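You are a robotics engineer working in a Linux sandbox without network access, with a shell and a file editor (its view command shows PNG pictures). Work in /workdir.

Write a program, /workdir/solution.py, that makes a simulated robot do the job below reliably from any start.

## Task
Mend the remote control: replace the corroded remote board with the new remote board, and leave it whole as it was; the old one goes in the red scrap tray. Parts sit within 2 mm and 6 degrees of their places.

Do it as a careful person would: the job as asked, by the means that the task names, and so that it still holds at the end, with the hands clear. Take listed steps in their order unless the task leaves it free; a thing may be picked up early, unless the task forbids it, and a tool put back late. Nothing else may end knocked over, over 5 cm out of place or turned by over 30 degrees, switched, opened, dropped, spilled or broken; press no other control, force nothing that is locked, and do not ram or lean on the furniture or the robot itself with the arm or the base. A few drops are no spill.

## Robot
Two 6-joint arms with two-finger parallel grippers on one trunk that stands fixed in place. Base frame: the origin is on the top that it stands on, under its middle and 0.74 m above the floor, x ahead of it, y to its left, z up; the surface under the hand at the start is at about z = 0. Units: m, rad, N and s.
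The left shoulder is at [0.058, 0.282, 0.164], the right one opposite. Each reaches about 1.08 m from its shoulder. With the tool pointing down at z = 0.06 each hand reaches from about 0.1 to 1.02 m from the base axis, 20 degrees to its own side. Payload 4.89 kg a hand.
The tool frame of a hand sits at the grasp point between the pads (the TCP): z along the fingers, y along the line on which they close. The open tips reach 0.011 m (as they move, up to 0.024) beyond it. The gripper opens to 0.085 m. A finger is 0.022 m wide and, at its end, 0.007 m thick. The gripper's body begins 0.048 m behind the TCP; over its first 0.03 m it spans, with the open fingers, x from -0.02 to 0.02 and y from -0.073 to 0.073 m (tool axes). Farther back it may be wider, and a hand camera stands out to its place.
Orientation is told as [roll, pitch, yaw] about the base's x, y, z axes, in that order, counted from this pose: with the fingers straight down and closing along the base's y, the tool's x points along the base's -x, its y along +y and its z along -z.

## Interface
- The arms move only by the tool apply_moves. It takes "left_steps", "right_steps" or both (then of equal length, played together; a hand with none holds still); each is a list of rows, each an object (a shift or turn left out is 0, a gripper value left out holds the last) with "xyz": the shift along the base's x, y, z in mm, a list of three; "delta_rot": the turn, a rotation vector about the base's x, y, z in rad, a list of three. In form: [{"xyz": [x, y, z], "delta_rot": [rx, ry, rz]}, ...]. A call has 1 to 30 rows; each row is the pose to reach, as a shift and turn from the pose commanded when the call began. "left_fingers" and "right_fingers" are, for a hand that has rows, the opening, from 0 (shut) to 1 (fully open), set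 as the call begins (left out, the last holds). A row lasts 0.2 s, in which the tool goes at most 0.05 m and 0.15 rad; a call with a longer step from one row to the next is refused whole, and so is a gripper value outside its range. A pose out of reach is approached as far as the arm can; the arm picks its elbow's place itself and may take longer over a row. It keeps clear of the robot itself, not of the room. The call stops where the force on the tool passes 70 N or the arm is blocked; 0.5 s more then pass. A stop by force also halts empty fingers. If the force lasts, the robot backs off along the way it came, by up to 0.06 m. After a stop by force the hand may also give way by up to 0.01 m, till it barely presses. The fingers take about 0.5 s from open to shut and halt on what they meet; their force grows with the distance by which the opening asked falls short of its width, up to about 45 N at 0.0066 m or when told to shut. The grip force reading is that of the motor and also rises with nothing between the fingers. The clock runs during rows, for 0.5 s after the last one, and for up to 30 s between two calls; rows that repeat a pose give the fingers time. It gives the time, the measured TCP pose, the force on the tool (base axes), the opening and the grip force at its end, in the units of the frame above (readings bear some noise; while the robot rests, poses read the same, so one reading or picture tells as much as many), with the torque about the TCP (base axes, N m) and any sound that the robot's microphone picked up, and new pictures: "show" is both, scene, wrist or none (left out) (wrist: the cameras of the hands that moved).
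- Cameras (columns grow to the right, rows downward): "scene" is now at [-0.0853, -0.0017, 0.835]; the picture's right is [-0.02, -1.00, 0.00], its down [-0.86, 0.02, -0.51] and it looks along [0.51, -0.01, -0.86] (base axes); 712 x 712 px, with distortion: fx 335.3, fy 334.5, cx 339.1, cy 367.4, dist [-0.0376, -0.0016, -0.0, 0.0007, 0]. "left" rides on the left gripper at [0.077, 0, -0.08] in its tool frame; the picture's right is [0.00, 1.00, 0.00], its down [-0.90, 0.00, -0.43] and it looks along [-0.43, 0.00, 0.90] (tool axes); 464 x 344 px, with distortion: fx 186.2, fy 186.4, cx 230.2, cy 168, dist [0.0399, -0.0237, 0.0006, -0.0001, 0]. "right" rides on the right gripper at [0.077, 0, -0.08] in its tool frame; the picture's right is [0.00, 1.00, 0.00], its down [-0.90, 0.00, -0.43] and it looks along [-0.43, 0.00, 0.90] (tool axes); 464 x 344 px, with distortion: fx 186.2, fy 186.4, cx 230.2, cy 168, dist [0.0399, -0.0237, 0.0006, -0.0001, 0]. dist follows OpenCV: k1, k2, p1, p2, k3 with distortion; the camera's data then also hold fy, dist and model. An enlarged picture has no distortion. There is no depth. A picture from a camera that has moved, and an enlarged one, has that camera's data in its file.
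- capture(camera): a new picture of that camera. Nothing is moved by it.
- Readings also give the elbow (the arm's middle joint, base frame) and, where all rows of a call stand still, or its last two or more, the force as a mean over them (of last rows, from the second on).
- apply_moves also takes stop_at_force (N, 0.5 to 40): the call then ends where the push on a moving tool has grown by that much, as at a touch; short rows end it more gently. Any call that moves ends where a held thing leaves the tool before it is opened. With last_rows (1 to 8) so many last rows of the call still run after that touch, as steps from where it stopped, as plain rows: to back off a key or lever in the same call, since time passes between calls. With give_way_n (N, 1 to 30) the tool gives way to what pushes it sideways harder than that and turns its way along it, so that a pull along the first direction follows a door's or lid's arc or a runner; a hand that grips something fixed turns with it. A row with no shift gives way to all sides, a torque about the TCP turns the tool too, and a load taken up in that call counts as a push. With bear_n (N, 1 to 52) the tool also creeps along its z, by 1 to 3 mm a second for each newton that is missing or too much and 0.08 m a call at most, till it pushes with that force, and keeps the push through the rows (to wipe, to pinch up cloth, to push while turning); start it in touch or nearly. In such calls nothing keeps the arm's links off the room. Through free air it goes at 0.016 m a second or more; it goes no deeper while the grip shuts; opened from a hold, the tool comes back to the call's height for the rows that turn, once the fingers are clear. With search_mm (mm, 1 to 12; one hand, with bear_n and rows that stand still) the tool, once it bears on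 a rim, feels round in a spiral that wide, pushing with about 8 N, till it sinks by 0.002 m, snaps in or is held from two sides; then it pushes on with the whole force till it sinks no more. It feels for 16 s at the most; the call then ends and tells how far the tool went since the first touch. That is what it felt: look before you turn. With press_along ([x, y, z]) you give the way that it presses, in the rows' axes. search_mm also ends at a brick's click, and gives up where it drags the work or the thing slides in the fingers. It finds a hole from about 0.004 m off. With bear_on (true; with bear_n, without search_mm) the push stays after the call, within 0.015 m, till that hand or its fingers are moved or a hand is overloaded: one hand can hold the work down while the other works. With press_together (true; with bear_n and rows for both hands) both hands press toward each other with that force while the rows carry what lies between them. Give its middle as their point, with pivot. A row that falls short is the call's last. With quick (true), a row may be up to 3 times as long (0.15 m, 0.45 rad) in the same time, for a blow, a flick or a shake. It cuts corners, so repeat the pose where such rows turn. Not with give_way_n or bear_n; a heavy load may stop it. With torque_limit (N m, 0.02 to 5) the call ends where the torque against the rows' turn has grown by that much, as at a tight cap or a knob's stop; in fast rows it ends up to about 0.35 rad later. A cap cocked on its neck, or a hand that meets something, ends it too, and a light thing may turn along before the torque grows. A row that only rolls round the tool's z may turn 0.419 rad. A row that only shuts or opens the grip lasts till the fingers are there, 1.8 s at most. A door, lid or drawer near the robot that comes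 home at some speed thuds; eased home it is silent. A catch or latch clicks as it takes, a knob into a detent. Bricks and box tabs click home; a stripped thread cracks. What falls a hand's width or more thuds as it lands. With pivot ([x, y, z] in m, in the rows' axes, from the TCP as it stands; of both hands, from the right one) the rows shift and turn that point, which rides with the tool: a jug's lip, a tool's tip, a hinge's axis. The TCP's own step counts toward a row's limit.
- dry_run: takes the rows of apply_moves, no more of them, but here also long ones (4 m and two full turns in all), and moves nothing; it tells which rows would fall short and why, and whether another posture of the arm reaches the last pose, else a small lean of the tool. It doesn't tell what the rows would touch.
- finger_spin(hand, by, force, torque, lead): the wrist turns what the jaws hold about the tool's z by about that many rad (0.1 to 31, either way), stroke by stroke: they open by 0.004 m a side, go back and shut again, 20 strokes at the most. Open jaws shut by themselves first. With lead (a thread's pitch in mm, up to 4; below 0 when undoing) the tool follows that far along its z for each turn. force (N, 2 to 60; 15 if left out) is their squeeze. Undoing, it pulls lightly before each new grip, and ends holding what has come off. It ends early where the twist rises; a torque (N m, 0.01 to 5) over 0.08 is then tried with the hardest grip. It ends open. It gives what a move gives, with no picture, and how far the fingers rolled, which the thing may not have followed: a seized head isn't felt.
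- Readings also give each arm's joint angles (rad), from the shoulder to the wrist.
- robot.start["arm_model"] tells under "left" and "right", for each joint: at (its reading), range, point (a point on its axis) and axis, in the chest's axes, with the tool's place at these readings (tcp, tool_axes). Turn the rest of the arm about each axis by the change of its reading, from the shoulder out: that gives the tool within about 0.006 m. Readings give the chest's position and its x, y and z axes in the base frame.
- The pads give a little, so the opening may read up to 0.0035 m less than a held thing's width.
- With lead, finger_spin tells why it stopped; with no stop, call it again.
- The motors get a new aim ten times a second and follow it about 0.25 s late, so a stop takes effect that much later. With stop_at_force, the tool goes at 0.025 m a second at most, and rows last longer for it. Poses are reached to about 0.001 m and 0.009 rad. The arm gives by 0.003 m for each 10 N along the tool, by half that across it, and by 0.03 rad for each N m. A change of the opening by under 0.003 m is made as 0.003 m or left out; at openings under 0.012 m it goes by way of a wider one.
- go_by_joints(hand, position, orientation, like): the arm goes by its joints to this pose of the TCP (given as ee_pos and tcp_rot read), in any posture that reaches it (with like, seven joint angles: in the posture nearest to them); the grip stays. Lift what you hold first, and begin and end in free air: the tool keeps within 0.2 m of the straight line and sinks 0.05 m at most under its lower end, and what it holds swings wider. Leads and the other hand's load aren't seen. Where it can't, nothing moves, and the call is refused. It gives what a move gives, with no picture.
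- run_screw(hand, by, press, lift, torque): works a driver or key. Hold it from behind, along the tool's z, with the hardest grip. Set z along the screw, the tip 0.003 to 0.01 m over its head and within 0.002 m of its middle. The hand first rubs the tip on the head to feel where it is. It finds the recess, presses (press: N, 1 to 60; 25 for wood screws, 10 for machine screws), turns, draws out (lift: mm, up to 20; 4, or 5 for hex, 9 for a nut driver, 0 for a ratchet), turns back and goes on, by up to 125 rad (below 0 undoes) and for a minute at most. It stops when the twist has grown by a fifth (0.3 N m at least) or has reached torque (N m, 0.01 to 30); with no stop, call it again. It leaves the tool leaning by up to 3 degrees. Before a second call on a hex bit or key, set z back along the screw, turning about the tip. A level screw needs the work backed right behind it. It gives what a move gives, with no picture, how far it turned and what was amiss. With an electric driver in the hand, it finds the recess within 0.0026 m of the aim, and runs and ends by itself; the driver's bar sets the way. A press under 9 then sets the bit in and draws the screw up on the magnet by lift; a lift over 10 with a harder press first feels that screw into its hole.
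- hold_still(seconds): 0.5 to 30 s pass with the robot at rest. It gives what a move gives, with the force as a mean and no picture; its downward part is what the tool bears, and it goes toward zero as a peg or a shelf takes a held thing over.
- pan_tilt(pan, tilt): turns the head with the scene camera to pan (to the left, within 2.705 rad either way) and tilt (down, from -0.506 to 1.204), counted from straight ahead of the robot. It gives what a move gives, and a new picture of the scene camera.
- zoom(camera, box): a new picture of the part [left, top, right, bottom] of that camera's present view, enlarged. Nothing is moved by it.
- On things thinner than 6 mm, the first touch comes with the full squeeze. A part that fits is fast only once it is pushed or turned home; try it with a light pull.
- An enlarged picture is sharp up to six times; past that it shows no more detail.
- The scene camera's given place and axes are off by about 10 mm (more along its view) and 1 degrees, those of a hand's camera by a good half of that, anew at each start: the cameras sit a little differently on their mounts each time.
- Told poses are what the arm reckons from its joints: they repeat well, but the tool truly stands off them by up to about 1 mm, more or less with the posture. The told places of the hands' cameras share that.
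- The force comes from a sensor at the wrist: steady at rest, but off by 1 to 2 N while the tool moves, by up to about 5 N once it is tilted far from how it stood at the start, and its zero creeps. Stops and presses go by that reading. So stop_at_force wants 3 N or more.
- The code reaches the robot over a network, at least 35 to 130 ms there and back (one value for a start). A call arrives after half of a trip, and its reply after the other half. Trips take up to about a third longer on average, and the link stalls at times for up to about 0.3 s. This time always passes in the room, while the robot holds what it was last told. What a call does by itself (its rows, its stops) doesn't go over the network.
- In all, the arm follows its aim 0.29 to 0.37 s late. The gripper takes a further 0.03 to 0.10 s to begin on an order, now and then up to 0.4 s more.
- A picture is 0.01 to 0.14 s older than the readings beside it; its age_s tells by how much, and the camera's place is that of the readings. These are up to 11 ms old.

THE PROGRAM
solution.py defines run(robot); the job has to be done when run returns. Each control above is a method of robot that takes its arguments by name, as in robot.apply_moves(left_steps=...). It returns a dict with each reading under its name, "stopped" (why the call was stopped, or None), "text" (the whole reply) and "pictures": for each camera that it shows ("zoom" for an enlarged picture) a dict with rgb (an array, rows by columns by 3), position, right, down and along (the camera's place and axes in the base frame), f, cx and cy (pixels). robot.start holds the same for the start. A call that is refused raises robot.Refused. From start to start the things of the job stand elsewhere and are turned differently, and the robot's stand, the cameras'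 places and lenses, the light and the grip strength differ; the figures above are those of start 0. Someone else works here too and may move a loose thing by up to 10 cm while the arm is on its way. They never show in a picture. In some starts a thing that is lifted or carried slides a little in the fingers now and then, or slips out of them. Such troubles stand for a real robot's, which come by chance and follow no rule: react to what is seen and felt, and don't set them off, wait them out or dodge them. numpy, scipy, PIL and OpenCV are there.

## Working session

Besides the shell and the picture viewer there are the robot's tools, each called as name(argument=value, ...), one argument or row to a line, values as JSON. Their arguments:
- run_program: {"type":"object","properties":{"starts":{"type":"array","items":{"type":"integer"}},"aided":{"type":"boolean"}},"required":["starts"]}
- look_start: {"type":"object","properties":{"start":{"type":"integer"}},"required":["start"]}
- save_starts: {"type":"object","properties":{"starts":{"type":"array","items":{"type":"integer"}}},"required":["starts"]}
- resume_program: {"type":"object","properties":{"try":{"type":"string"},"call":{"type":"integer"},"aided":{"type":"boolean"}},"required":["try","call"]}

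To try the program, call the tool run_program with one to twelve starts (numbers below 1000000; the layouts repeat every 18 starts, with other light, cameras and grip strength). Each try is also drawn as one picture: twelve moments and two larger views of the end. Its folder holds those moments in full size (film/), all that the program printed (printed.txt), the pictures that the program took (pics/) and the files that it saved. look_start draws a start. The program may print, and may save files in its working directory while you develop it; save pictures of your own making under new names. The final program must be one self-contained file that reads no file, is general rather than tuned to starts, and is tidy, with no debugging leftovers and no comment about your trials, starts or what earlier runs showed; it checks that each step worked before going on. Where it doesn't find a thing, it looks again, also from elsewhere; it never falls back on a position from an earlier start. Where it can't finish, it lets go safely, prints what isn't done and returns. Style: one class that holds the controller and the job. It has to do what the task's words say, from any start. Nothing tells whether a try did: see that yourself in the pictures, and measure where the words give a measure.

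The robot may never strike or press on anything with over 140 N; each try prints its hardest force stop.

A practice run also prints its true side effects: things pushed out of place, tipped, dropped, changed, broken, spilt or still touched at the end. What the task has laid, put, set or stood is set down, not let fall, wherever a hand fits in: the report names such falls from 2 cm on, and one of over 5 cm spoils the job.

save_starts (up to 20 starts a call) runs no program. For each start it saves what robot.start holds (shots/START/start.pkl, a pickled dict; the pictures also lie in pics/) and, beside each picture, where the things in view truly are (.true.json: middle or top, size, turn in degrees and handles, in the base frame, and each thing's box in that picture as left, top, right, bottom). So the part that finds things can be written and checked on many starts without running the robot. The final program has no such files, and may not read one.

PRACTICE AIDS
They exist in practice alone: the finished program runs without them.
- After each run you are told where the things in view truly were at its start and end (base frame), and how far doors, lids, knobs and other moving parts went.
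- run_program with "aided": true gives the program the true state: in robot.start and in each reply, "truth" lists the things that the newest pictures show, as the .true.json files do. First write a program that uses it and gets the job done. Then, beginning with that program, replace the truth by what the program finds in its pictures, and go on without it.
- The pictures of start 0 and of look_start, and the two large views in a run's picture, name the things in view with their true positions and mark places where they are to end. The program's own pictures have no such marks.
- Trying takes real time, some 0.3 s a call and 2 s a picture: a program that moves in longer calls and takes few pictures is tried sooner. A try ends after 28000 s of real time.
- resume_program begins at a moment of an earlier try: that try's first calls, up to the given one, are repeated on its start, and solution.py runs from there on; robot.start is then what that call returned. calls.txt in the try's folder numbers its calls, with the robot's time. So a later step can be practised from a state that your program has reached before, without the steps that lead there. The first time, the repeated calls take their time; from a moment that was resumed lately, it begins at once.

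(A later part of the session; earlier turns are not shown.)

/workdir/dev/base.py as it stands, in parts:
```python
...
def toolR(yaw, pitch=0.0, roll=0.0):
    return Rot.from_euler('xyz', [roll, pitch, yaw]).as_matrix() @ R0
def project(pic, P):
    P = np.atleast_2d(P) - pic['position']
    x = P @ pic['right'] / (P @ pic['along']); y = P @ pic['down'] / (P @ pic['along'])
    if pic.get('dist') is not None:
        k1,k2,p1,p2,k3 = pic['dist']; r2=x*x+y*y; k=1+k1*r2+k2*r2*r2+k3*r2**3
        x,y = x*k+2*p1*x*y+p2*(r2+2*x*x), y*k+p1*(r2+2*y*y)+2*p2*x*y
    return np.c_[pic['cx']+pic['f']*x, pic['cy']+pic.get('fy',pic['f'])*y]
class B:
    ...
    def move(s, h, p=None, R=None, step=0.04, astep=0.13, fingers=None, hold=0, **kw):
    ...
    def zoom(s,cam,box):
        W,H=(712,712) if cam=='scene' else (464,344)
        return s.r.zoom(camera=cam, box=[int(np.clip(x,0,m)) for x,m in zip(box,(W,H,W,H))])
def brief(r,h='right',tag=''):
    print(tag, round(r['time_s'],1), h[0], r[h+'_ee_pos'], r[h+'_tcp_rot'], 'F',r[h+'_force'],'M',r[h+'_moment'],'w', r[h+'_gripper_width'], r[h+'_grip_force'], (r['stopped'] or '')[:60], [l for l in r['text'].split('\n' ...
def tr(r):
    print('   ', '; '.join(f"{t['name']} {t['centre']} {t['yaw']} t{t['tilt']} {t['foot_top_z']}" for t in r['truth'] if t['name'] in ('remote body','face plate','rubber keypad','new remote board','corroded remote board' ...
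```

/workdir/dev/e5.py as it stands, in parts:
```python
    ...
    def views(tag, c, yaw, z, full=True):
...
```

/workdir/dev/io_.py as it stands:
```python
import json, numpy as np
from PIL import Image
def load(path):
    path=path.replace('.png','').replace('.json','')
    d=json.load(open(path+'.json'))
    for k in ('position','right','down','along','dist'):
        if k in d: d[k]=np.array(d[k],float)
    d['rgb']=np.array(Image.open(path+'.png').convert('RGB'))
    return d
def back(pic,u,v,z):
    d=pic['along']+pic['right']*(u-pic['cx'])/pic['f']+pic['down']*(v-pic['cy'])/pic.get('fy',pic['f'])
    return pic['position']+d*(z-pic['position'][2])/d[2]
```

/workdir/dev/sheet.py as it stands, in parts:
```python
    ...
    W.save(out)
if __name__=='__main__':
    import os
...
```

View /workdir/pics/s.png

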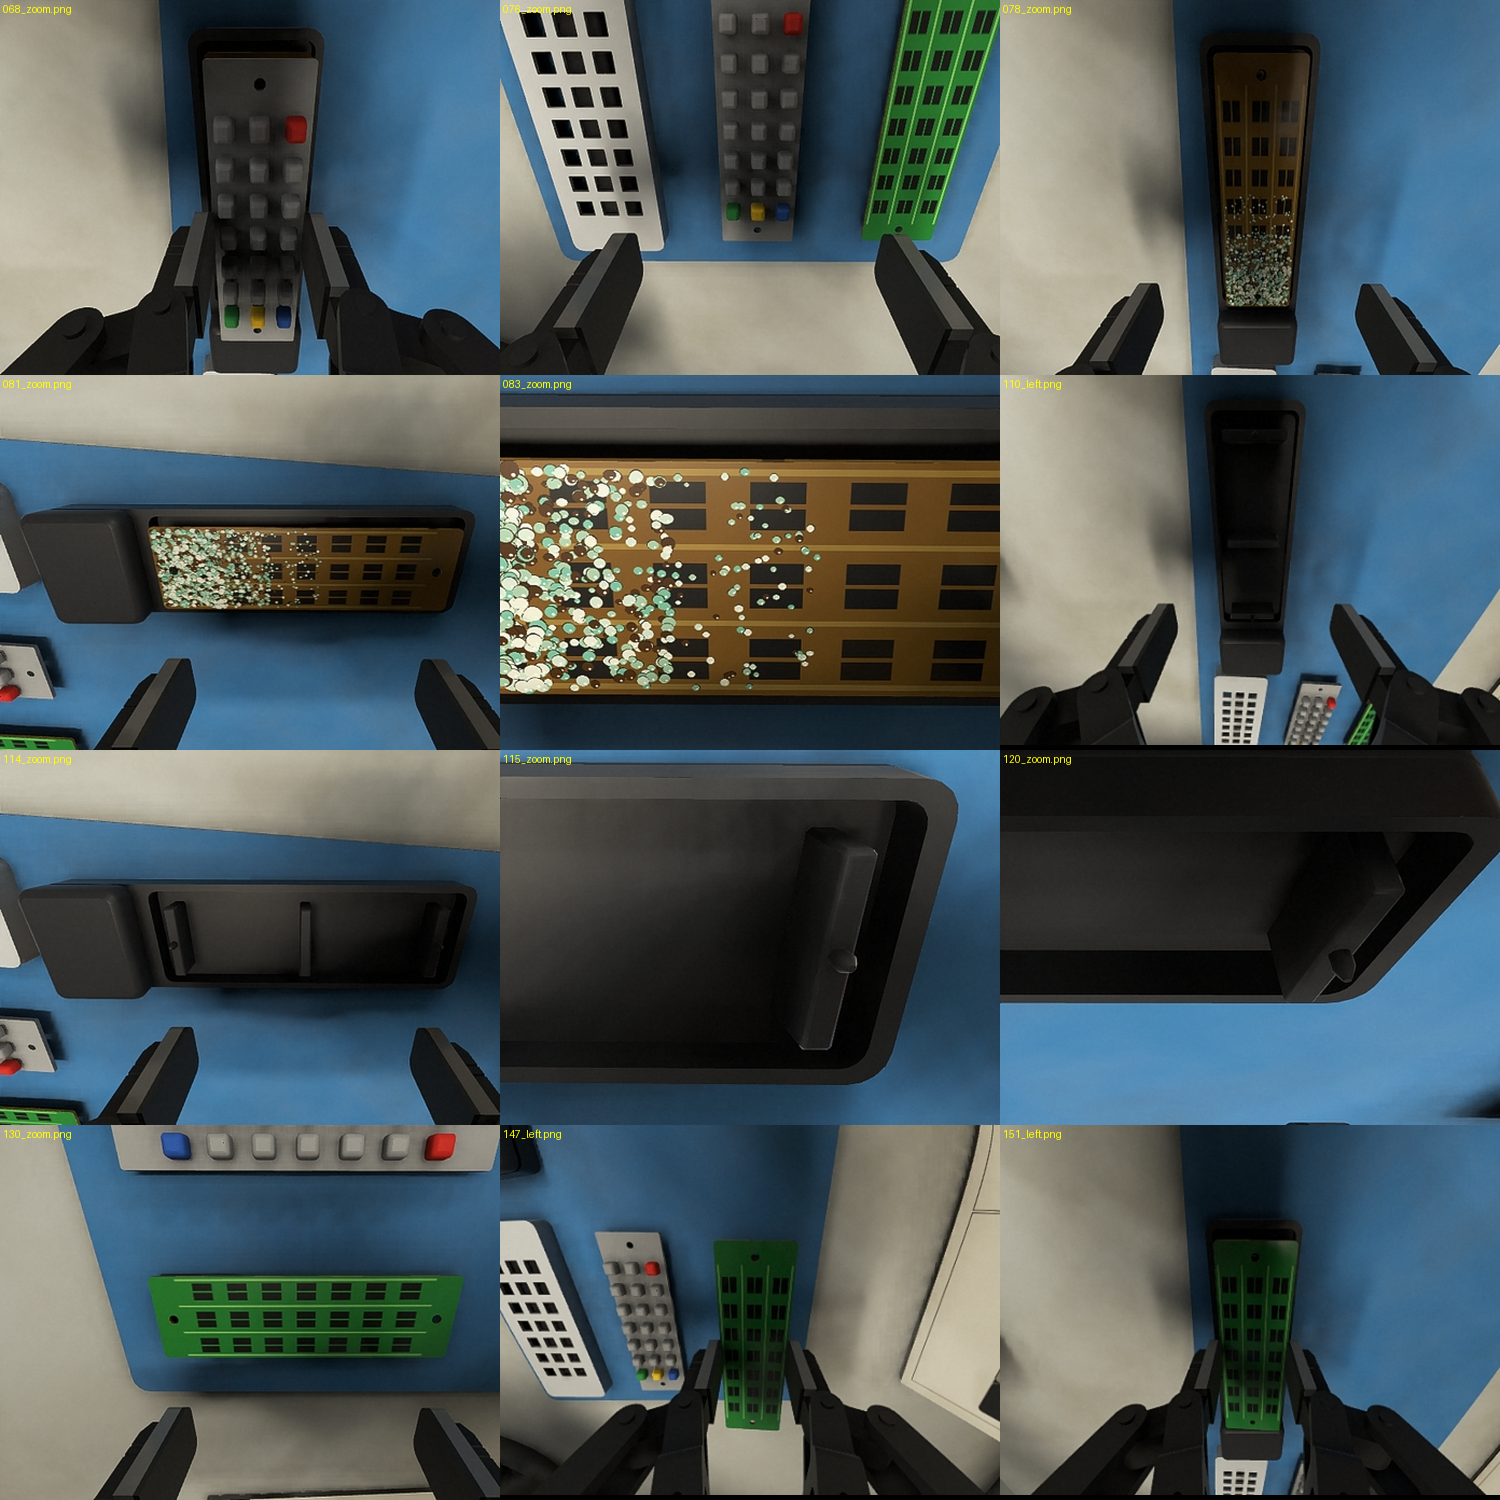

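```bash
cd /workdir && cat > dev/rect.py <<'EOF'
import sys; sys.path.insert(0,'/workdir/dev')
from io_ import *
from base import project
import cv2
def rect(pic,c,yaw,z,xr,yr,res=0.000125,gain=1.0):
    xs=np.arange(xr[0],xr[1],res); ys=np.arange(yr[0],yr[1],res)
    X,Y=np.meshgrid(xs,ys)
    P=np.c_[c[0]+X.ravel()*np.cos(yaw)-Y.ravel()*np.sin(yaw), c[1]+X.ravel()*np.sin(yaw)+Y.ravel()*np.cos(yaw), np.full(X.size,z)]
    uv=project(pic,P).astype(np.float32).reshape(*X.shape,2)
    im=cv2.remap(pic['rgb'],uv[...,0],uv[...,1],cv2.INTER_CUBIC)
    im=(255*(im/255.)**(1/gain)).astype(np.uint8)
    for x in np.arange(-0.1,0.13,0.01):
        u=int(round((x-xr[0])/res)); cv2.line(im,(u,0),(u,8),(255,255,0),1); cv2.putText(im,f'{x*1000:.0f}',(u-8,20),0,0.35,(255,255,0))
    for y in np.arange(-0.03,0.031,0.01):
        u=int(round((y-yr[0])/res)); cv2.line(im,(0,u),(8,u),(255,255,0),1); cv2.putText(im,f'{y*1000:.0f}',(10,u+4),0,0.35,(255,255,0))
    return im
if __name__=='__main__':
    a=rect(load('runs/008_start8/pics/130_zoom'),[0.396,-0.209],np.radians(-94),0.0166,(-0.08,0.12),(-0.03,0.03),1/6000)
    b=rect(load('runs/007_start8/pics/008_zoom'),[0.259,0.008],np.radians(-90),0.032,(-0.08,0.12),(-0.035,0.03),1/6000,1.3)
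    c=rect(load('runs/007_start8/pics/048_zoom'),[0.259,0.008],np.radians(-90),0.029,(-0.08,0.12),(-0.035,0.03),1/6000,1.5)
    d=rect(load('runs/008_start8/pics/114_zoom'),[0.259,0.008],np.radians(-90),0.022,(-0.08,0.12),(-0.035,0.03),1/6000,1.8)
    Image.fromarray(np.vstack([a,b,c,d])).save('pics/r.png')
EOF
python3 dev/rect.py
```

```text
(no output)
```

View /workdir/pics/r.png

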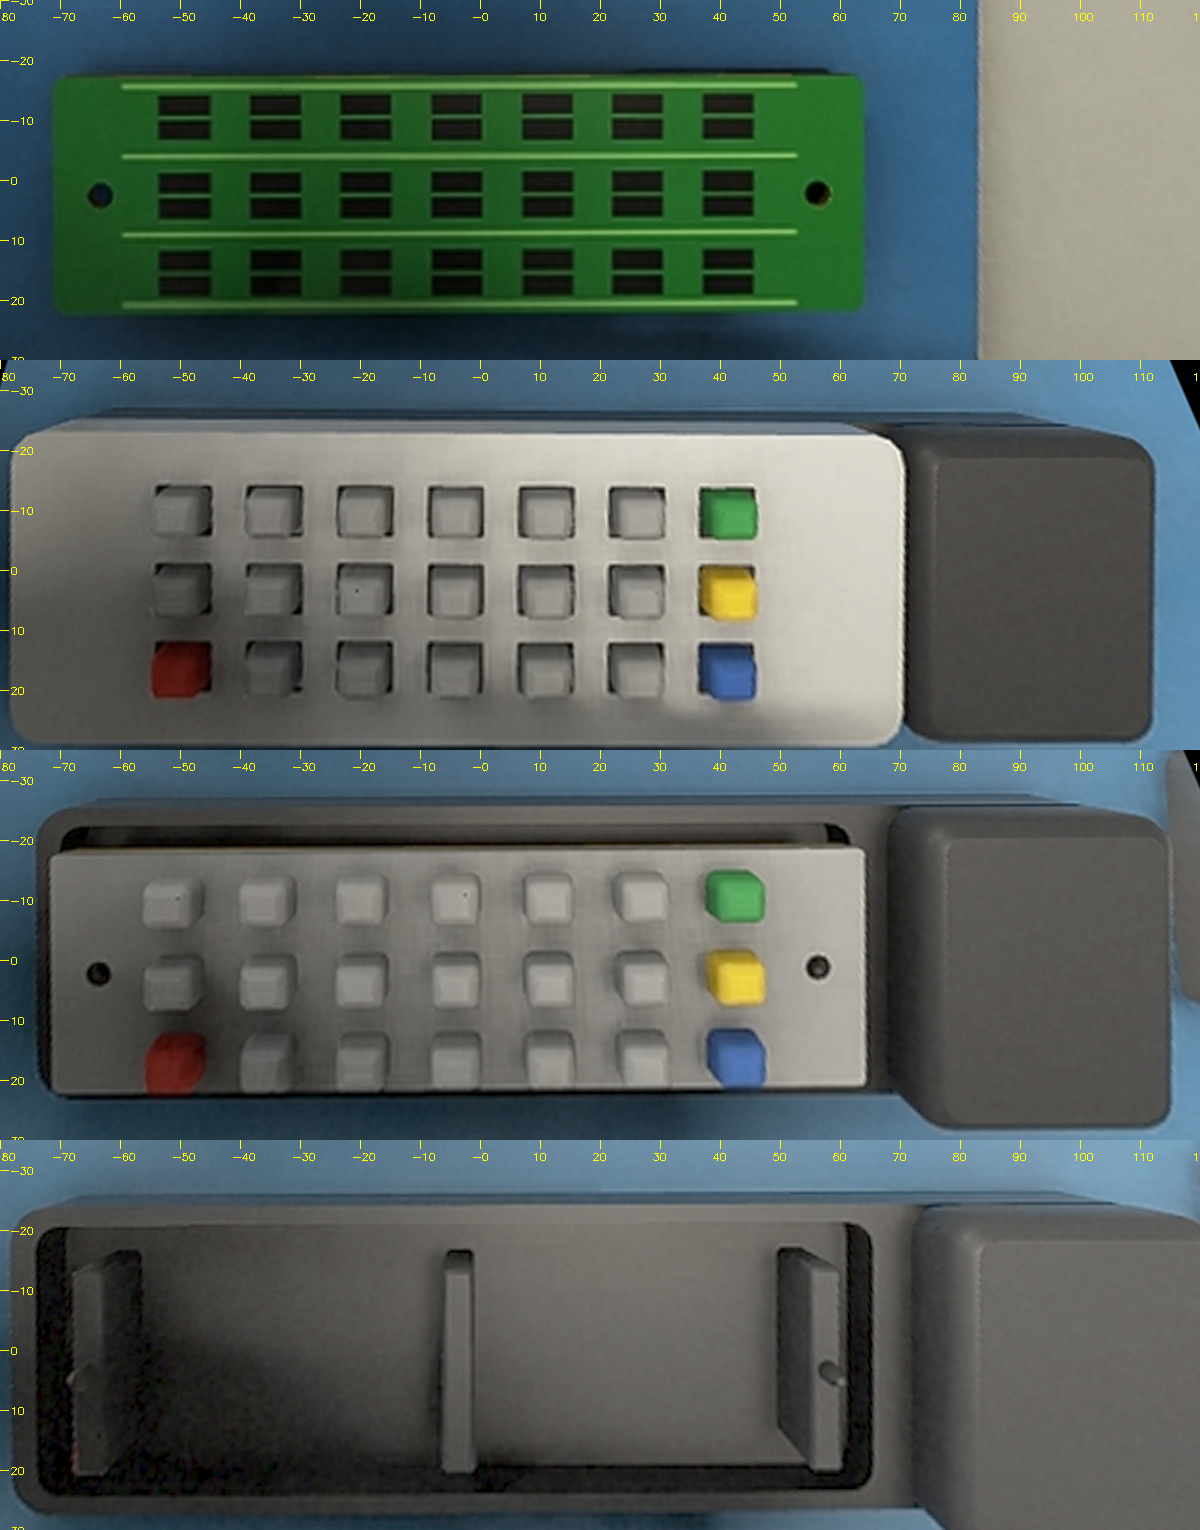

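```bash
cd /workdir && cat > dev/vis.py <<'EOF'
import numpy as np, cv2
from scipy.spatial.transform import Rotation
from scipy.optimize import least_squares
MM=0.001
CUES = {'pad': (0.3, 0.7, 0.0), 'laminate': (0.0, -1.0, 1.0), 'pale': (-1.0, 0.0, 0.0), 'hole': (0.6, 0.4, 0.0),
        'black': (0.0, 0.0, 1.0), 'red': (-1.0, 1.0, 0.0), 'yellow': (-0.5, -0.5, 1.0), 'green': (1.0, -1.0, 0.0), 'blue': (1.0, 0.0, -1.0)}
def pose(xyz=(0,0,0), turn=(0,0,0)):
    T=np.eye(4); T[:3,:3]=Rotation.from_rotvec(turn).as_matrix(); T[:3,3]=xyz; return T
def apply(T,P): return P@T[:3,:3].T+T[:3,3]
def vec(T): return np.r_[T[:3,3],Rotation.from_matrix(T[:3,:3]).as_rotvec()]
def nudge(T,d): return T@pose(d[:3],d[3:6])
inv=np.linalg.inv
def outline(cue,size,levels,radius=0.0,centre=(0,0),step=3.0,keep=None,count=None):
    hx,hy=size[0]/2-radius,size[1]/2-radius
    rows=[]
    for q in range(4):
        a=q*np.pi/2; n=np.array([np.cos(a),np.sin(a)]); t=np.array([-n[1],n[0]])
        out,half=(hx,hy) if q%2==0 else (hy,hx)
        k=int(round(2*half/step)) if count is None else count[q%2]
        for s in (np.arange(k)+0.5)/max(k,1)*2-1: rows.append((*(n*(out+radius)+t*s*half),*n))
        k=int(round(radius*1.57/step)) if count is None else count[2]
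        for b in a+(np.arange(k)+0.5)/max(k,1)*np.pi/2:
            m=np.array([np.cos(b),np.sin(b)]); rows.append((*(n*out+t*half+m*radius),*m))
    rows=np.array(rows); xy,n=rows[:,:2]+centre,rows[:,2:]
    levels=(list(levels)*4)[:4]
    P=np.stack([np.c_[xy-n*i,np.full(len(xy),z)] for z,i in levels],1)*MM
    ok=np.ones(len(xy),bool) if keep is None else keep
    return P[ok],np.c_[n,np.zeros(len(n))][ok],np.tile(CUES[cue],(len(n),1))[ok]
def join(parts): return dict(zip(('points','normals','cues'),map(np.concatenate,zip(*parts))))
def view_of(pic,fix=np.eye(4)):
    T=np.eye(4); T[:3,:3]=Rotation.from_matrix(np.c_[pic['right'],pic['down'],pic['along']]).as_matrix(); T[:3,3]=pic['position']
    return dict(told=T,pose=T@fix,f=np.array([pic['f'],pic.get('fy',pic['f'])]),c=np.array([pic['cx'],pic['cy']]),dist=pic.get('dist',np.zeros(5)),
                image=cv2.GaussianBlur(pic['rgb'].astype(np.float32),(0,0),0.7),rgb=pic['rgb'])
def project(view,P):
    Q=(P-view['pose'][:3,3])@view['pose'][:3,:3]
    x,y=(Q[...,i]/np.maximum(Q[...,2],1e-3) for i in (0,1))
    k1,k2,p1,p2,k3=view['dist']; r2=np.minimum(x*x+y*y,3.0); k=1+r2*(k1+r2*(k2+r2*k3))
    return np.stack([x*k+2*p1*x*y+p2*(r2+2*x*x),y*k+p1*(r2+2*y*y)+2*p2*x*y],-1)*view['f']+view['c']
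def levels_of(shape,T,view):
    eye=apply(inv(T),view['pose'][:3,3]); N=shape['normals']; t=np.cross([0,0,1.],N)
    m=np.cross(t,shape['points'][:,0]-eye); m*=np.sign((m*N).sum(1))[:,None]
    return np.einsum('nkj,nj->nk',shape['points'],m).argmax(1)
def edges(shape,T,view):
    N=shape['normals']; t=np.cross([0,0,1.],N); k=levels_of(shape,T,view)
    P=shape['points'][np.arange(len(N)),k]
    uv=project(view,apply(T,P)); d=project(view,apply(T,P+t*1e-4))-uv
    n=np.c_[d[:,1],-d[:,0]]; n/=np.linalg.norm(n,axis=1,keepdims=True)+1e-12
    n*=np.sign((n*(project(view,apply(T,P+N*1e-4))-uv)).sum(1))[:,None]
    h,w=view['image'].shape[:2]
    seen=(uv>3).all(1)&(uv<(w-4,h-4)).all(1)
    return P,uv,n,seen,k
def sample(img,uv): return cv2.remap(img,uv[...,0].astype(np.float32),uv[...,1].astype(np.float32),cv2.INTER_LINEAR,borderMode=cv2.BORDER_REPLICATE)
def match(shape,T,view,reach):
    P,uv,n,seen,k=edges(shape,T,view)
    s=np.arange(-reach-1.5,reach+1.6,0.5); t=np.c_[-n[:,1],n[:,0]]
    prof=sum(sample(view['image'],uv[:,None]+n[:,None]*s[:,None]+t[:,None]*o) for o in (-1,0,1))/3
    c=np.einsum('nsj,nj->ns',prof,shape['cues'])
    g=c[:,4:]-c[:,:-4]; s=s[2:-2]
    rel=g/(prof[:,2:-2].max(2)+12)
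    peak=(g[:,1:-1]>=g[:,:-2])&(g[:,1:-1]>g[:,2:])&(rel[:,1:-1]>0.07)
    val=np.where(peak,np.minimum(rel[:,1:-1],0.6)*np.exp(-0.5*(s[1:-1]/(0.8*reach))**2),0)
    j=val.argmax(1)+1; i=np.arange(len(j))
    a,b,c=g[i,j-1],g[i,j],g[i,j+1]
    off=s[j]+0.25*(a-c)/np.minimum(a-2*b+c,-1e-6)
    ok=seen&(val.max(1)>0)
    return dict(P=P,at=uv+n*np.where(ok,off,0)[:,None],n=n,ok=ok,seen=seen,off=off,w=np.minimum(rel[i,j]/0.25,1),k=k)
def fit(shape,T0,view,sigma,reaches=(8,6,4,3,2,2,2),T=None):
    T=T0 if T is None else T; sigma=np.array(sigma)
    for reach in reaches:
        m=match(shape,T,view,reach); ok=m['ok']
        P,at,n,w0=m['P'][ok],m['at'][ok],m['n'][ok],m['w'][ok]
        res=lambda X:((project(view,apply(X,P))-at)*n).sum(1)
        for it in range(3):
            r=res(T); J=np.stack([(res(nudge(T,e))-r)/1e-5 for e in np.eye(6)*1e-5],1)
            w=w0/(1+(r/(0.25*reach))**2)**2
            T=nudge(T,-np.linalg.solve((J.T*w)@J+np.diag(sigma**-2.),(J.T*w)@r+vec(inv(T0)@T)/sigma**2))
    m=match(shape,T,view,2)
    return T,(m['ok']&(abs(m['off'])<1)).sum()/max(m['seen'].sum(),1),m
def draw(view,m,S=2,gam=1.4):
    im=cv2.resize((255*(view['rgb']/255.)**(1/gam)).astype(np.uint8),None,fx=S,fy=S,interpolation=cv2.INTER_CUBIC)
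    uv=m['at']-m['n']*np.where(m['ok'],m['off'],0)[:,None]
    for p,ok,se,o in zip(uv,m['ok'],m['seen'],m['off']):
        if se: cv2.circle(im,tuple(np.round(((p+0.5)*S-0.5)*4).astype(int)),4,(255,255,0) if ok and abs(o)<1 else (255,0,255),-1,cv2.LINE_AA,2)
    return im
EOF
cat > dev/geo.py <<'EOF'
import sys; sys.path.insert(0,'/workdir/dev')
from io_ import *
from vis import *
import glob
G=dict(px=14.5,py=12.5,padx=8.3,pady=7.4,pin=57.5,hd=4.0,bl=130,bw=38,
  fl=143,fw=50,fr=6,ftop=11.8,fbot=2,hx=9.3,hy=8.4,
  kx=7.5,ky=7.0,ktop=10,kch=1.0,kl=130,kw=38,
  b0=-71.5,b1=113.5,bwid=50,br=6,wall=15,c0=73,ctop=27,cch=2.5,cw=50,bch=0.5,zb=18.2,zk=19.8,zf=13)
def grid(g): return [(i*g['px'],j*g['py']) for i in range(-3,4) for j in (-1,0,1)]
def holes(g,z): return [outline('hole',(g['hd'],)*2,[(z,0)],g['hd']/2,(s*g['pin'],0),count=(0,0,2)) for s in (-1,1)]
def board(g): return join([outline('laminate',(g['bl'],g['bw']),[(1.6,0)],2,count=(10,36,0))]+[outline('pad',(g['padx'],g['pady']),[(1.7,0)],0,c,count=(2,2,0)) for c in grid(g)]+holes(g,1.6))
def keys(g,z,low): return [outline(c,(g['kx'],g['ky']),[(z+low,0),(z+g['ktop']-g['kch'],0),(z+g['ktop'],g['kch'])],1.5,(i*3*g['px'],j*g['py']),count=(2,2,0)) for c,i,j in (('red',-1,1),('green',1,-1),('yellow',1,0),('blue',1,1))]
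def keypad(g): return join([outline('pale',(g['kl'],g['kw']),[(2,0),(0,0)],1.5,count=(12,36,0))]+holes(g,2)+keys(g,0,2))
def rim(g,z): return outline('pale',(g['fl'],g['fw']),[(z+g['ftop'],0),(z+g['fbot'],0)],g['fr'],count=(12,40,3))
def face(g): return join([rim(g,0)]+[outline('hole',(g['hx'],g['hy']),[(g['ftop'],0)],0,c,count=(2,2,0)) for c in grid(g)])
def shell(g,lower=True):
    L=g['b1']-g['b0']; a=outline('black',(L,g['bwid']),[(g['wall'],0),(g['bch'],0),(0,g['bch'])],g['br'],((g['b0']+g['b1'])/2,0),count=(12,55,3))
    ref=outline('black',(185,50),[(0,0)],6,(21,0),count=(12,55,3))[0][:,0,0]<0.060
    a=tuple(x[ref] for x in a)
    L=g['b1']-g['c0']; b=outline('black',(L,g['cw']),[(g['ctop']-g['cch'],0),(g['ctop'],g['cch']),(g['bch'],0),(g['ctop']-g['cch']*0.3,g['cch']*0.3)],g['br'],((g['c0']+g['b1'])/2,0),count=(12,8,3))
    ref=outline('black',(40,50),[(0,0)],6,(93,0),count=(12,8,3))[0][:,0,0]>0.082
    b=tuple(x[ref] for x in b)
    return [a,b] if lower else [b]
def body(g): return join(shell(g))
def whole(g): return join([rim(g,g['zf'])]+shell(g,False)+keys(g,g['zk'],g['zf']+g['ftop']-g['zk']))
if __name__=='__main__':
    d=np.radians
    A='runs/007_start8/pics/'; B='runs/008_start8/pics/'
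    S=[0.01,0.01,0.01,0.03,0.03,0.05]
    sets=[('new',board,pose([0.396,-0.209,0.015],[0,0,d(-94)]),[B+x for x in '127_left 128_zoom 129_left 130_zoom 134_left 136_zoom 140_left 141_zoom'.split()]),
      ('whole',whole,pose([0.259,0.008,0.007],[0,0,d(-90)]),[A+x for x in '004_left 005_zoom 006_left 008_zoom 012_left 013_zoom 017_left 019_zoom'.split()]),
      ('keypad',keypad,pose([0.259,0.008,0.0268],[0,0,d(-90)]),[A+x for x in '044_left 045_zoom 046_left 048_zoom 052_left 053_zoom 057_left 059_zoom'.split()]),
      ('old',board,pose([0.259,0.008,0.0252],[0,0,d(-90)]),[B+x for x in '077_left 078_zoom 080_left 081_zoom 085_left 087_zoom 091_left 092_zoom'.split()]),
      ('body',body,pose([0.259,0.008,0.007],[0,0,d(-90)]),[B+x for x in '110_left 111_zoom 112_left 114_zoom 118_left 119_zoom 123_left 124_zoom'.split()]),
      ('face',face,pose([0.244,-0.198,0.007],[0,0,d(-94)]),[A+'043_left',B+'075_left',B+'147_left',B+'145_left'])]
    # first guess of the mount error from the green board
    v=view_of(load(B+'129_left')); T0=sets[0][2]
    best=max((fit(board(G),T0,v,S,T=nudge(T0,[x,y,z,0,0,0])) for x in (-.004,0,.004) for y in (-.003,0,.003) for z in (0,.004)),key=lambda a:a[1])
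    print(best[1],vec(inv(T0)@best[0]).round(4))
    fix=inv(v['told'])@T0@inv(best[0])@v['told']; print('fix',vec(fix).round(4))
    import pickle; data=[]
    for name,f,T0,files in sets:
        for fn in files:
            v=view_of(load(fn),fix)
            T,q,m=fit(f(G),T0,v,[.003,.003,.001,.005,.005,.02],(6,4,3,2,2,2))
            print(name,fn[-9:],round(q,2),(vec(inv(T0)@T)*1000).round(1), 'rms',m['off'][m['ok']].std().round(2))
            data.append((name,fn,T))
    pickle.dump((data,fix),open('dev/geo.pkl','wb'))
EOF
python3 dev/geo.py
```

```text
1.0 [-0.0037  0.0003  0.0047  0.0104 -0.0061 -0.0046]
fix [-0.0047 -0.0009  0.0043  0.0104  0.0074 -0.0016]
new /127_left 0.99 [-0.9 -0.3 -0.5  0.6  2.6  2.3] rms 0.35
new /128_zoom 0.97 [-0.8 -0.2 -0.5  1.   2.7  2.5] rms 0.39
new /129_left 1.0 [-0.  -0.   0.   0.2 -0.1 -0. ] rms 0.24
new /130_zoom 1.0 [-0.1  0.2 -0.  -0.8 -0.3  0.4] rms 0.36
new /134_left 0.87 [ 0.3 -0.2  0.  -2.7  1.1 -0.7] rms 0.53
new /136_zoom 0.86 [ 0.2 -0.1  0.1 -4.2  1.2 -0.2] rms 0.51
new /140_left 0.89 [-0.5  1.3  0.1 -0.6 -4.9  1.8] rms 0.36
new /141_zoom 0.89 [-0.5  1.3  0.  -0.4 -4.   1.9] rms 0.39
whole /004_left 0.87 [-1.   0.4 -0.2  0.7  3.3  8.3] rms 0.54
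whole /005_zoom 0.76 [-0.9  0.3 -0.1  0.7  3.1 12.3] rms 0.64
whole /006_left 0.79 [-0.1  0.5  0.4  0.5  2.9  7.8] rms 0.5
whole /008_zoom 0.79 [-0.2  0.6  0.4  0.7  2.6  9.1] rms 0.67
whole /012_left 0.76 [ 0.  -1.   0.3  3.3 -1.2  6.5] rms 0.64
whole /013_zoom 0.64 [-0.1 -0.9  0.5  3.6 -1.9  6.9] rms 0.9
whole /017_left 0.93 [ 0.1  2.   0.2 -0.4 -4.8  9.8] rms 0.44
whole /019_zoom 0.91 [ 0.1  2.   0.1 -0.5 -3.8  9.8] rms 0.5
keypad /044_left 0.95 [-0.9 -1.1  0.2  0.1  2.1 -1.8] rms 0.45
keypad /045_zoom 0.91 [-0.8 -1.   0.3  0.2  3.3 -2.3] rms 0.57
keypad /046_left 0.85 [ 0.1 -0.9  0.8 -0.1  1.8 -2.5] rms 0.59
keypad /048_zoom 0.84 [ 0.  -0.6  0.7 -0.8  2.7  2.1] rms 0.7
keypad /052_left 0.51 [ 0.5 -2.4  0.5  0.6  0.9 -4. ] rms 1.04
keypad /053_zoom 0.48 [ 0.4 -2.5  0.6  0.4  1.5 -4. ] rms 0.89
keypad /057_left 0.91 [ 0.3  0.7  0.3 -0.3 -2.1 -2.4] rms 0.55
keypad /059_zoom 0.91 [ 0.3  0.7  0.5 -0.2 -2.1 -0.3] rms 0.57
old /077_left 0.85 [-1.1 -0.2 -0.1  0.5  1.5 -3.8] rms 0.57
old /078_zoom 0.81 [-1.1 -0.1  0.1  0.6  1.8 -3.7] rms 0.67
old /080_left 0.82 [ 0.2  0.2  0.4  0.9 -0.3 -8.7] rms 0.65
old /081_zoom 0.83 [ 0.   0.3  0.3  0.9 -1.4 -9.5] rms 0.59
old /085_left 0.71 [ 0.4 -0.4  0.5 -2.9  1.  -7.6] rms 0.87
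old /087_zoom 0.68 [ 0.3 -0.3  0.6 -5.3  1.6 -7.4] rms 0.67
old /091_left 0.81 [-0.2  1.6  0.4 -0.6 -4.  -5.8] rms 0.6
old /092_zoom 0.8 [-0.1  1.6  0.4 -0.4 -3.4 -5.2] rms 0.62
body /110_left 0.88 [-1.8 -0.3 -1.2 -0.5  1.2  0.6] rms 0.58
body /111_zoom 0.91 [-2.  -0.3 -1.5 -0.2  5.4 -0.1] rms 0.51
body /112_left 0.98 [-1.1  0.1 -1.5  0.   2.  -1.6] rms 0.36
body /114_zoom 0.86 [-1.1  0.1 -1.5  0.2  2.7 -0.4] rms 0.61
body /118_left 0.58 [-0.1  1.8 -1.2 -0.7  1.5 -3.2] rms 0.64
body /119_zoom 0.5 [-0.3  2.  -1.1 -0.9  1.  -2. ] rms 0.65
body /123_left 1.0 [ 0.2  0.9 -1.  -0.  -1.3  1.2] rms 0.22
body /124_zoom 1.0 [ 0.4  0.9 -0.9 -0.3 -1.8  0.8] rms 0.23
face /043_left 0.98 [-0.9  0.1 -0.9  0.4  3.6  3.3] rms 0.33
face /075_left 0.85 [-0.4 -0.4 -1.4  0.8  2.3 12.5] rms 0.29
face /147_left 0.85 [-0.3 -0.3 -2.4  5.5  4.7 19.1] rms 0.39
face /145_left 0.87 [-0.8  0.2 -1.7  2.1  6.  17.5] rms 0.46
```

```bash
cd /workdir && cat > dev/geo2.py <<'EOF'
import sys; sys.path.insert(0,'/workdir/dev')
from geo import *
import pickle
data,fix=pickle.load(open('dev/geo.pkl','rb'))
F=dict(new=board,whole=whole,keypad=keypad,old=board,body=body,face=face)
free='px py padx pady pin hd fr ftop fbot hx hy kx ky ktop kch b0 b1 bwid br wall c0 ctop cch cw bch zb zk zf fl fw kl kw bl bw'.split()
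sig={k:2.0 for k in free}; sig.update(bl=0.02,bw=0.3,fl=.5,fw=.3,kl=.3,kw=.3,ctop=0.3,ktop=0.5)
names=list(F); views=[view_of(load(fn),fix) for _,fn,_ in data]
groups=[];gi=[]
for v in views:
    key=tuple(v['told'][:3,3].round(4))
    if key not in groups: groups.append(key)
    gi.append(groups.index(key))
P0={n:[T for m,_,T in data if m==n][2] for n in names}
def unpack(x):
    g=dict(G); g.update({k:G[k]+x[i] for i,k in enumerate(free)}); o=len(free)
    fx=nudge(fix,x[o:o+6]*1e-3); o+=6
    z=dict(new=15,whole=7,keypad=7+g['zk'],old=7+g['zb'],body=7,face=7); Ts={}
    for n in names:
        v=vec(P0[n]); Ts[n]=pose([v[0]+x[o]*1e-3,v[1]+x[o+1]*1e-3,z[n]*1e-3],[0,0,v[5]+x[o+2]*1e-3]); o+=3
    intr=x[o:o+5]; o+=5
    return g,fx,Ts,intr,x[o:].reshape(-1,6)
def mkview(i,fx,intr,jit):
    v=dict(views[i]); v['pose']=nudge(v['told']@fx,jit[gi[i]]*1e-3)
    v['c']=v['c']+(intr[:2] if 'zoom' in data[i][1] else intr[2:4]); v['f']=v['f']*(1+intr[4]*1e-3); return v
x=np.zeros(len(free)+6+3*len(names)+5+6*len(groups))
M=None
for rnd,reach in enumerate((3,3,2,2)):
    g,fx,Ts,intr,jit=unpack(x); M=[]
    for i,(n,fn,T) in enumerate(data):
        v=mkview(i,fx,intr,jit); sh=F[n](g)
        T,q,m=fit(sh,Ts[n],v,[.002,.002,.001,.003,.003,.01] if rnd<2 else [.0002]*3+[.001]*3,(5,4,3,2) if rnd<2 else (2,))
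        M.append(match(sh,T,v,reach))
    def res(x):
        g,fx,Ts,intr,jit=unpack(x); sh={n:F[n](g) for n in names}; r=[]
        for i,(n,fn,T) in enumerate(data):
            m=M[i]; ok=m['ok']; P=sh[n]['points'][np.arange(len(ok)),m['k']][ok]
            r.append(((project(mkview(i,fx,intr,jit),apply(Ts[n],P))-m['at'][ok])*m['n'][ok]).sum(1)*m['w'][ok]/0.3)
        return np.concatenate(r)
    pri=np.r_[[sig[k] for k in free],[10]*6,[10]*18,[1,1,1,1,0.01],np.tile([.3,.3,.3,1.5,1.5,1.5],len(groups))]/5
    for it in range(3):
        r=res(x); J=np.stack([(res(x+e)-r)/1e-3 for e in np.eye(len(x))*1e-3],1)
        w=1/(1+(r/(3 if rnd<2 else 1.5))**2)
        x=x-np.linalg.solve((J.T*w)@J+np.diag(pri**-2.),(J.T*w)@r+x/pri**2)
    print(rnd,np.median(abs(r))*0.3)
g,fx,Ts,intr,jit=unpack(x)
print({k:round(float(v),2) for k,v in g.items()}); print(vec(fx).round(4),intr.round(2)); print({n:vec(T)[[0,1,5]].round(4).tolist() for n,T in Ts.items()}); print(jit.std(0).round(2))
ims=[]
for i in (11,19,33,35,1,41):
    v=mkview(i,fx,intr,jit); ims.append(cv2.resize(draw(v,match(F[data[i][0]](g),Ts[data[i][0]],v,2)),(620,465),interpolation=cv2.INTER_AREA))
Image.fromarray(np.vstack([np.hstack(ims[:2]),np.hstack(ims[2:4])])).save('pics/r.png')
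pickle.dump((g,fx),open('dev/geo2.pkl','wb'))
EOF
time python3 dev/geo2.py
```

```text
0 0.19934229639572634
1 0.18846149444004717
2 0.15872427612145304
3 0.15135917407868685
{'px': 14.46, 'py': 12.55, 'padx': 8.14, 'pady': 7.45, 'pin': 57.37, 'hd': 3.62, 'bl': 130.0, 'bw': 38.01, 'fl': 142.77, 'fw': 50.04, 'fr': 5.63, 'ftop': 10.95, 'fbot': -0.63, 'hx': 8.67, 'hy': 8.01, 'kx': 6.7, 'ky': 6.43, 'ktop': 10.05, 'kch': 2.02, 'kl': 130.08, 'kw': 38.19, 'b0': -72.24, 'b1': 112.28, 'bwid': 50.03, 'br': 6.35, 'wall': 13.02, 'c0': 73.0, 'ctop': 26.95, 'cch': 4.51, 'cw': 50.07, 'bch': 1.21, 'zb': 18.38, 'zk': 19.96, 'zf': 13.94}
[-0.0029 -0.0024  0.0048 -0.0008 -0.0011 -0.0022] [-0.19 -0.28 -0.28 -0.37 -0.  ]
{'new': [0.3964, -0.2083, -1.6413], 'whole': [0.2601, 0.0085, -1.5635], 'keypad': [0.2586, 0.0084, -1.5753], 'old': [0.2596, 0.0087, -1.578], 'body': [0.2593, 0.0087, -1.5739], 'face': [0.2447, -0.1978, -1.6366]}
[0.08 0.06 0.12 0.16 0.34 0.21]
real	1m3.606s
user	1m4.602s
sys	0m0.233s
```

View /workdir/pics/r.png

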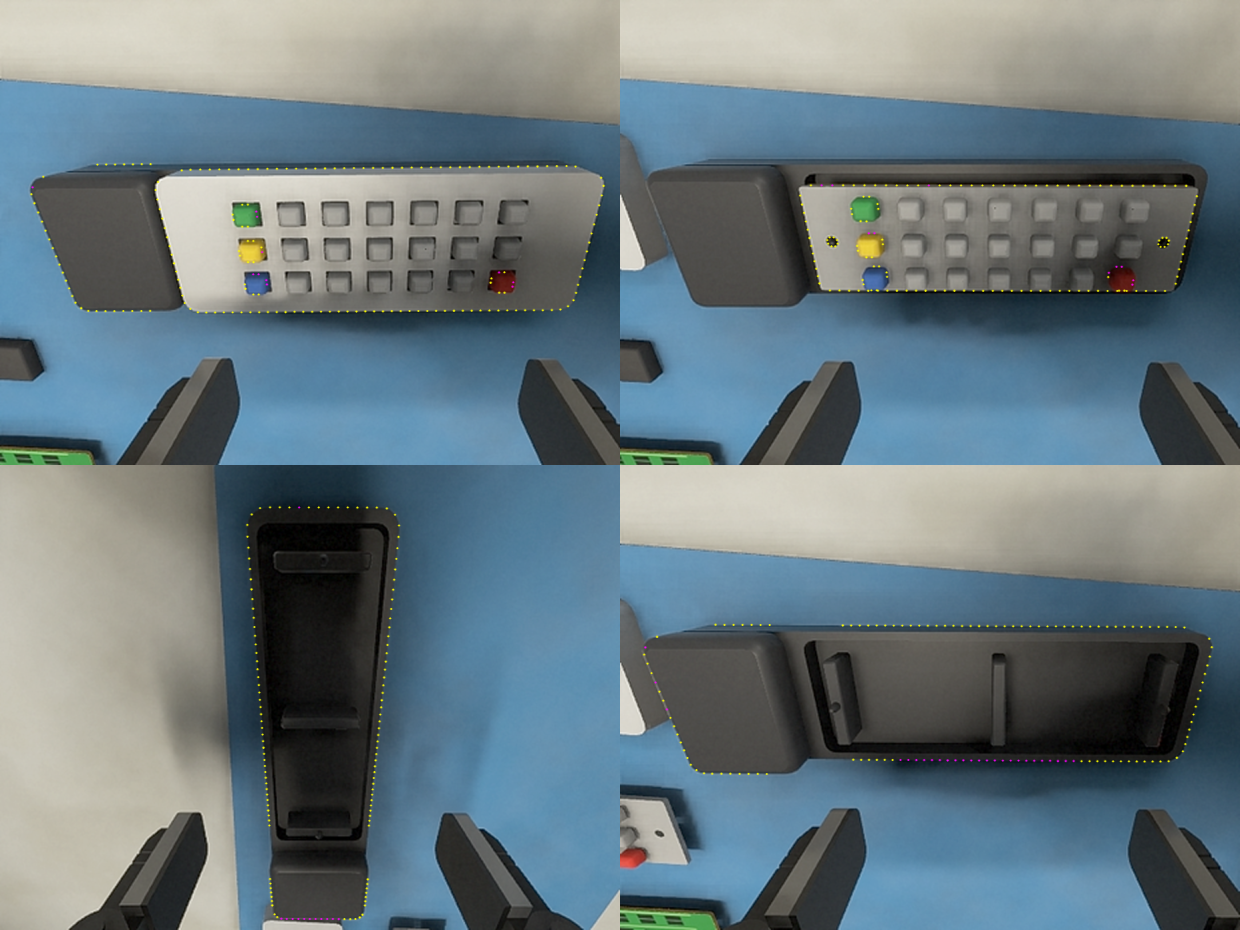

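```bash
cd /workdir && python3 - <<'EOF'
import json,numpy as np
o=[]
for i in range(18):
    T={t['name']:t for t in json.load(open(f'shots/{i}/pics/000_scene.true.json'))['things']}
    y=np.radians(T['remote body']['yaw']); a=np.array([np.cos(y),np.sin(y),0])
    o.append([(np.array(T['remote body']['centre'])-T[k]['centre'])@a for k in ('face plate','rubber keypad')])
print(np.mean(o,0),np.std(o,0))
EOF
tail -1 runs/008_start8/calls.txt
cat > dev/e6.py <<'EOF'
def run(robot):
    b = B(robot)
    c = np.array([0.2590,0.0085,0.026]); yaw=np.radians(-90)
    ax=np.array([np.cos(yaw),np.sin(yaw),0]); n=np.array([-np.sin(yaw),np.cos(yaw),0])
    nb=np.array([0.396,-0.209,0.016]); jy=np.radians(-94); V=np.array([-np.sin(jy),np.cos(jy),0]);U=np.array([np.cos(jy),np.sin(jy),0])
    tray=np.array([0.36,0.214,0.011])
    def xy(p,z): return [p[0],p[1],z]
    def t1(r,name): print('     ',[(t['centre'],t['yaw'],t['tilt'],t['foot_top_z']) for t in r['truth'] if t['name']==name])
    b.R['left']=toolR(yaw)
    k=np.array([0.3200,-0.2037,0])+U*0.00725
    r=b.move('left', xy(k,0.07), toolR(jy), fingers=0.5)
    r=b.move('left', xy(k,0.0425), step=0.01, hold=2, show='wrist'); brief(r,'left')
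    r=b.move('left', fingers=0.32, hold=3, show='wrist'); brief(r,'left'); t1(r,'rubber keypad')
    r=b.move('left', xy(k,0.075), step=0.01, show='wrist'); brief(r,'left'); t1(r,'rubber keypad'); b.zoom('left',[130,70,330,300])
    g=c+ax*0.00725
    r=b.move('left', xy(g,0.075), toolR(yaw))
    r=b.move('left', xy(g,0.062), hold=2, show='wrist'); brief(r,'left'); t1(r,'rubber keypad')
    r=b.move('left', xy(g,0.048), step=0.001, stop_at_force=3, show='wrist'); brief(r,'left','keys down'); t1(r,'rubber keypad')
    r=b.move('left', fingers=0.5, hold=2); r=b.move('left', xy(g,0.075), show='wrist'); t1(r,'rubber keypad')
    f=np.array([0.2447,-0.1978,0])
    r=b.move('left', xy(f,0.07), toolR(jy), fingers=0.72)
    r=b.move('left', xy(f,0.032), step=0.01, hold=2, show='wrist'); brief(r,'left')
    r=b.move('left', fingers=0.0, hold=3); brief(r,'left')
    r=b.move('left', xy(f,0.075), step=0.01, show='wrist'); t1(r,'face plate')
    r=b.move('left', xy(c,0.075)+ax*0.04, toolR(yaw), hold=2, show='wrist')
    r=b.move('left', xy(c,0.066), hold=2, show='wrist'); t1(r,'face plate')
    r=b.move('left', xy(c,0.04), step=0.001, stop_at_force=3, show='wrist'); brief(r,'left','face down'); t1(r,'face plate')
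    z=r['left_ee_pos'][2]
    for dz in (1,2,3,4,5,6,7,8):
        r=b.move('left', xy(c,z-dz*0.001), hold=1); brief(r,'left',dz)
    r=b.move('left', xy(c,z), show='wrist'); t1(r,'face plate')
    r=b.move('left', xy(c,z+0.006), step=0.001, hold=2, show='wrist'); brief(r,'left'); tr(r)
    r=b.move('left', xy(c,z-0.003), step=0.001, stop_at_force=4); brief(r,'left')
    r=b.move('left', fingers=0.72, hold=2); r=b.move('left', xy(c,0.08), show='wrist'); tr(r)
    # old board: off the rim, on to the flat, and up again
    o=np.array([0.3594,0.2141,0])
    r=b.move('left', xy(o,0.07), toolR(jy), fingers=0.52)
    r=b.move('left', xy(o,0.045), step=0.01, hold=2); r=b.move('left', fingers=0.0, hold=3); brief(r,'left')
    r=b.move('left', xy(o,0.07), show='wrist'); t1(r,'corroded remote board')
    q=np.array([0.38,0.05,0])
    r=b.move('left', xy(q,0.07)); r=b.move('left', xy(q,0.04)); r=b.move('left', xy(q,0.025), step=0.001, stop_at_force=3); brief(r,'left')
    r=b.move('left', fingers=0.52, hold=2); r=b.move('left', xy(q,0.04), show='wrist'); t1(r,'corroded remote board')
    r=b.move('left', xy(q,0.025), step=0.001, stop_at_force=3); brief(r,'left')
    r=b.move('left', fingers=0.41, hold=3); brief(r,'left')
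    r=b.move('left', xy(q,0.05), step=0.003, show='wrist'); brief(r,'left'); t1(r,'corroded remote board')
EOF
cat dev/base.py dev/e6.py > solution.py
```

```text
[0.0199659 0.0199659] [0.00041374 0.00041374]
132 175.4 s zoom
```

resume_program(
  try="008_start8",
  call=131,
  aided=true,
)

```text
start 8: the program ran to its end; ended at 246 s after 42 calls; force stops 0; side effects: rc worn is still touched; picture: runs/009_start8/film.png
truly, at the start (base frame, m): remote body middle [0.259, -0.012, 0.02], turned -90.0 degrees; new remote board middle [0.396, -0.209, 0.016], turned -94.0 degrees; rubber keypad middle [0.259, 0.008, 0.032], turned -90.0 degrees; face plate middle [0.259, 0.008, 0.026], turned -90.0 degrees; red scrap tray top [0.36, 0.214, 0.011], turned 86.0 degrees; remote control leaflet middle [0.625, -0.076, 0.133], turned -90.0 degrees; scrap tray middle [0.36, 0.214, 0.016], turned -94.0 degrees; job board middle [0.336, 0.006, 0.008], turned -94.0 degrees
truly, at the end (base frame, m): remote body middle [0.259, -0.012, 0.02], turned -90.0 degrees; new remote board middle [0.259, 0.007, 0.026], turned -91.0 degrees; rubber keypad middle [0.32, -0.204, 0.02], turned -94.0 degrees; face plate middle [0.259, 0.008, 0.027], turned -90.0 degrees; corroded remote board middle [0.38, 0.05, 0.028], turned -94.0 degrees; red scrap tray top [0.36, 0.214, 0.011], turned 86.0 degrees; job board middle [0.336, 0.006, 0.008], turned -94.0 degrees; scrap tray middle [0.36, 0.214, 0.016], turned -94.0 degrees; remote control leaflet middle [0.625, -0.076, 0.133], turned -90.0 degrees
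2594, 0.0086, 0.0464] [-0.003, -0.002, -1.573] F [-0.4, 0.7, 9.2] M [0.07, 0.14, 0.0] w 0.0499 40.0  
4 211.2 l [0.2595, 0.0084, 0.0463] [-0.003, -0.002, -1.573] F [-1.2, 1.2, 11.4] M [0.07, 0.1, 0.0] w 0.0499 39.9  
5 212.3 l [0.2596, 0.0085, 0.0462] [-0.002, -0.002, -1.573] F [0.7, -1.1, 13.5] M [0.09, 0.12, 0.0] w 0.0499 39.7  
6 213.4 l [0.2595, 0.0086, 0.0462] [-0.003, -0.002, -1.573] F [0.3, -0.8, 13.3] M [0.09, 0.1, 0.0] w 0.0499 39.8  
7 214.5 l [0.2594, 0.0084, 0.0461] [-0.002, -0.002, -1.573] F [0.4, 1.8, 16.5] M [0.1, 0.12, 0.0] w 0.0499 40.0  
8 215.5 l [0.2597, 0.0084, 0.046] [-0.003, -0.003, -1.573] F [-2.6, 0.0, 19.1] M [0.06, 0.11, 0.0] w 0.0499 40.0  
      [([0.259, 0.008, 0.027], -90.0, 0, [0.021, 0.033])]
 218.7 l [0.2589, 0.0094, 0.0526] [-0.003, -0.003, -1.573] F [0.1, 0.0, -0.3] M [0.01, 0.02, -0.01] w 0.0499 39.1  
    remote body [0.259, -0.012, 0.02] -90.0 t0 [0.007, 0.034]; new remote board [0.259, 0.007, 0.026] -91.0 t0 [0.025, 0.027]; rubber keypad [0.32, -0.204, 0.02] -94.0 t0 [0.015, 0.025]; face plate [0.259, 0.008, 0.033] -90.0 t0 [0.027, 0.039]; corroded remote board [0.359, 0.214, 0.026] -94.0 t0 [0.025, 0.027]
 221.1 l [0.2593, 0.0091, 0.0466] [-0.003, -0.002, -1.573] F [0.2, -0.2, 1.3] M [0.04, 0.05, 0.01] w 0.0499 39.5 stopped in row 9 (left hand): the force on the tool changed  
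    remote body [0.259, -0.012, 0.02] -90.0 t0 [0.007, 0.034]; new remote board [0.259, 0.007, 0.026] -91.0 t0 [0.025, 0.027]; rubber keypad [0.32, -0.204, 0.02] -94.0 t0 [0.015, 0.025]; face plate [0.259, 0.008, 0.027] -90.0 t0 [0.021, 0.033]; corroded remote board [0.359, 0.214, 0.026] -94.0 t0 [0.025, 0.027]
 228.8 l [0.3587, 0.2141, 0.0455] [-0.004, 0.0, -1.634] F [-0.2, 0.0, 0.7] M [0.0, -0.04, 0.0] w 0.0379 39.6  
      [([0.359, 0.214, 0.051], -94.0, 0, [0.05, 0.051])]
 235.3 l [0.3795, 0.05, 0.0294] [-0.002, 0.0, -1.634] F [0.2, 0.1, 1.0] M [-0.01, 0.01, 0.02] w 0.0379 39.8 stopped in row 13 (left hand): the force on the tool changed 
      [([0.379, 0.05, 0.008], -94.0, 0, [0.007, 0.009])]
 241.1 l [0.3804, 0.0499, 0.0286] [-0.002, 0.0, -1.634] F [-0.3, 0.1, 1.0] M [-0.03, -0.04, -0.01] w 0.0449 0.0 stopped in row 14 (left hand): the force on the tool changed 
 243.6 l [0.3806, 0.05, 0.0293] [0.0, 0.002, -1.633] F [-0.2, 0.3, 3.7] M [-0.04, -0.01, -0.01] w 0.0376 8.1  
 245.9 l [0.3804, 0.05, 0.0496] [0.0, 0.002, -1.633] F [-0.3, 0.7, -0.1] M [-0.1, -0.03, -0.02] w 0.0376 17.8  
      [([0.38, 0.05, 0.028], -94.0, 0, [0.027, 0.029])]
```

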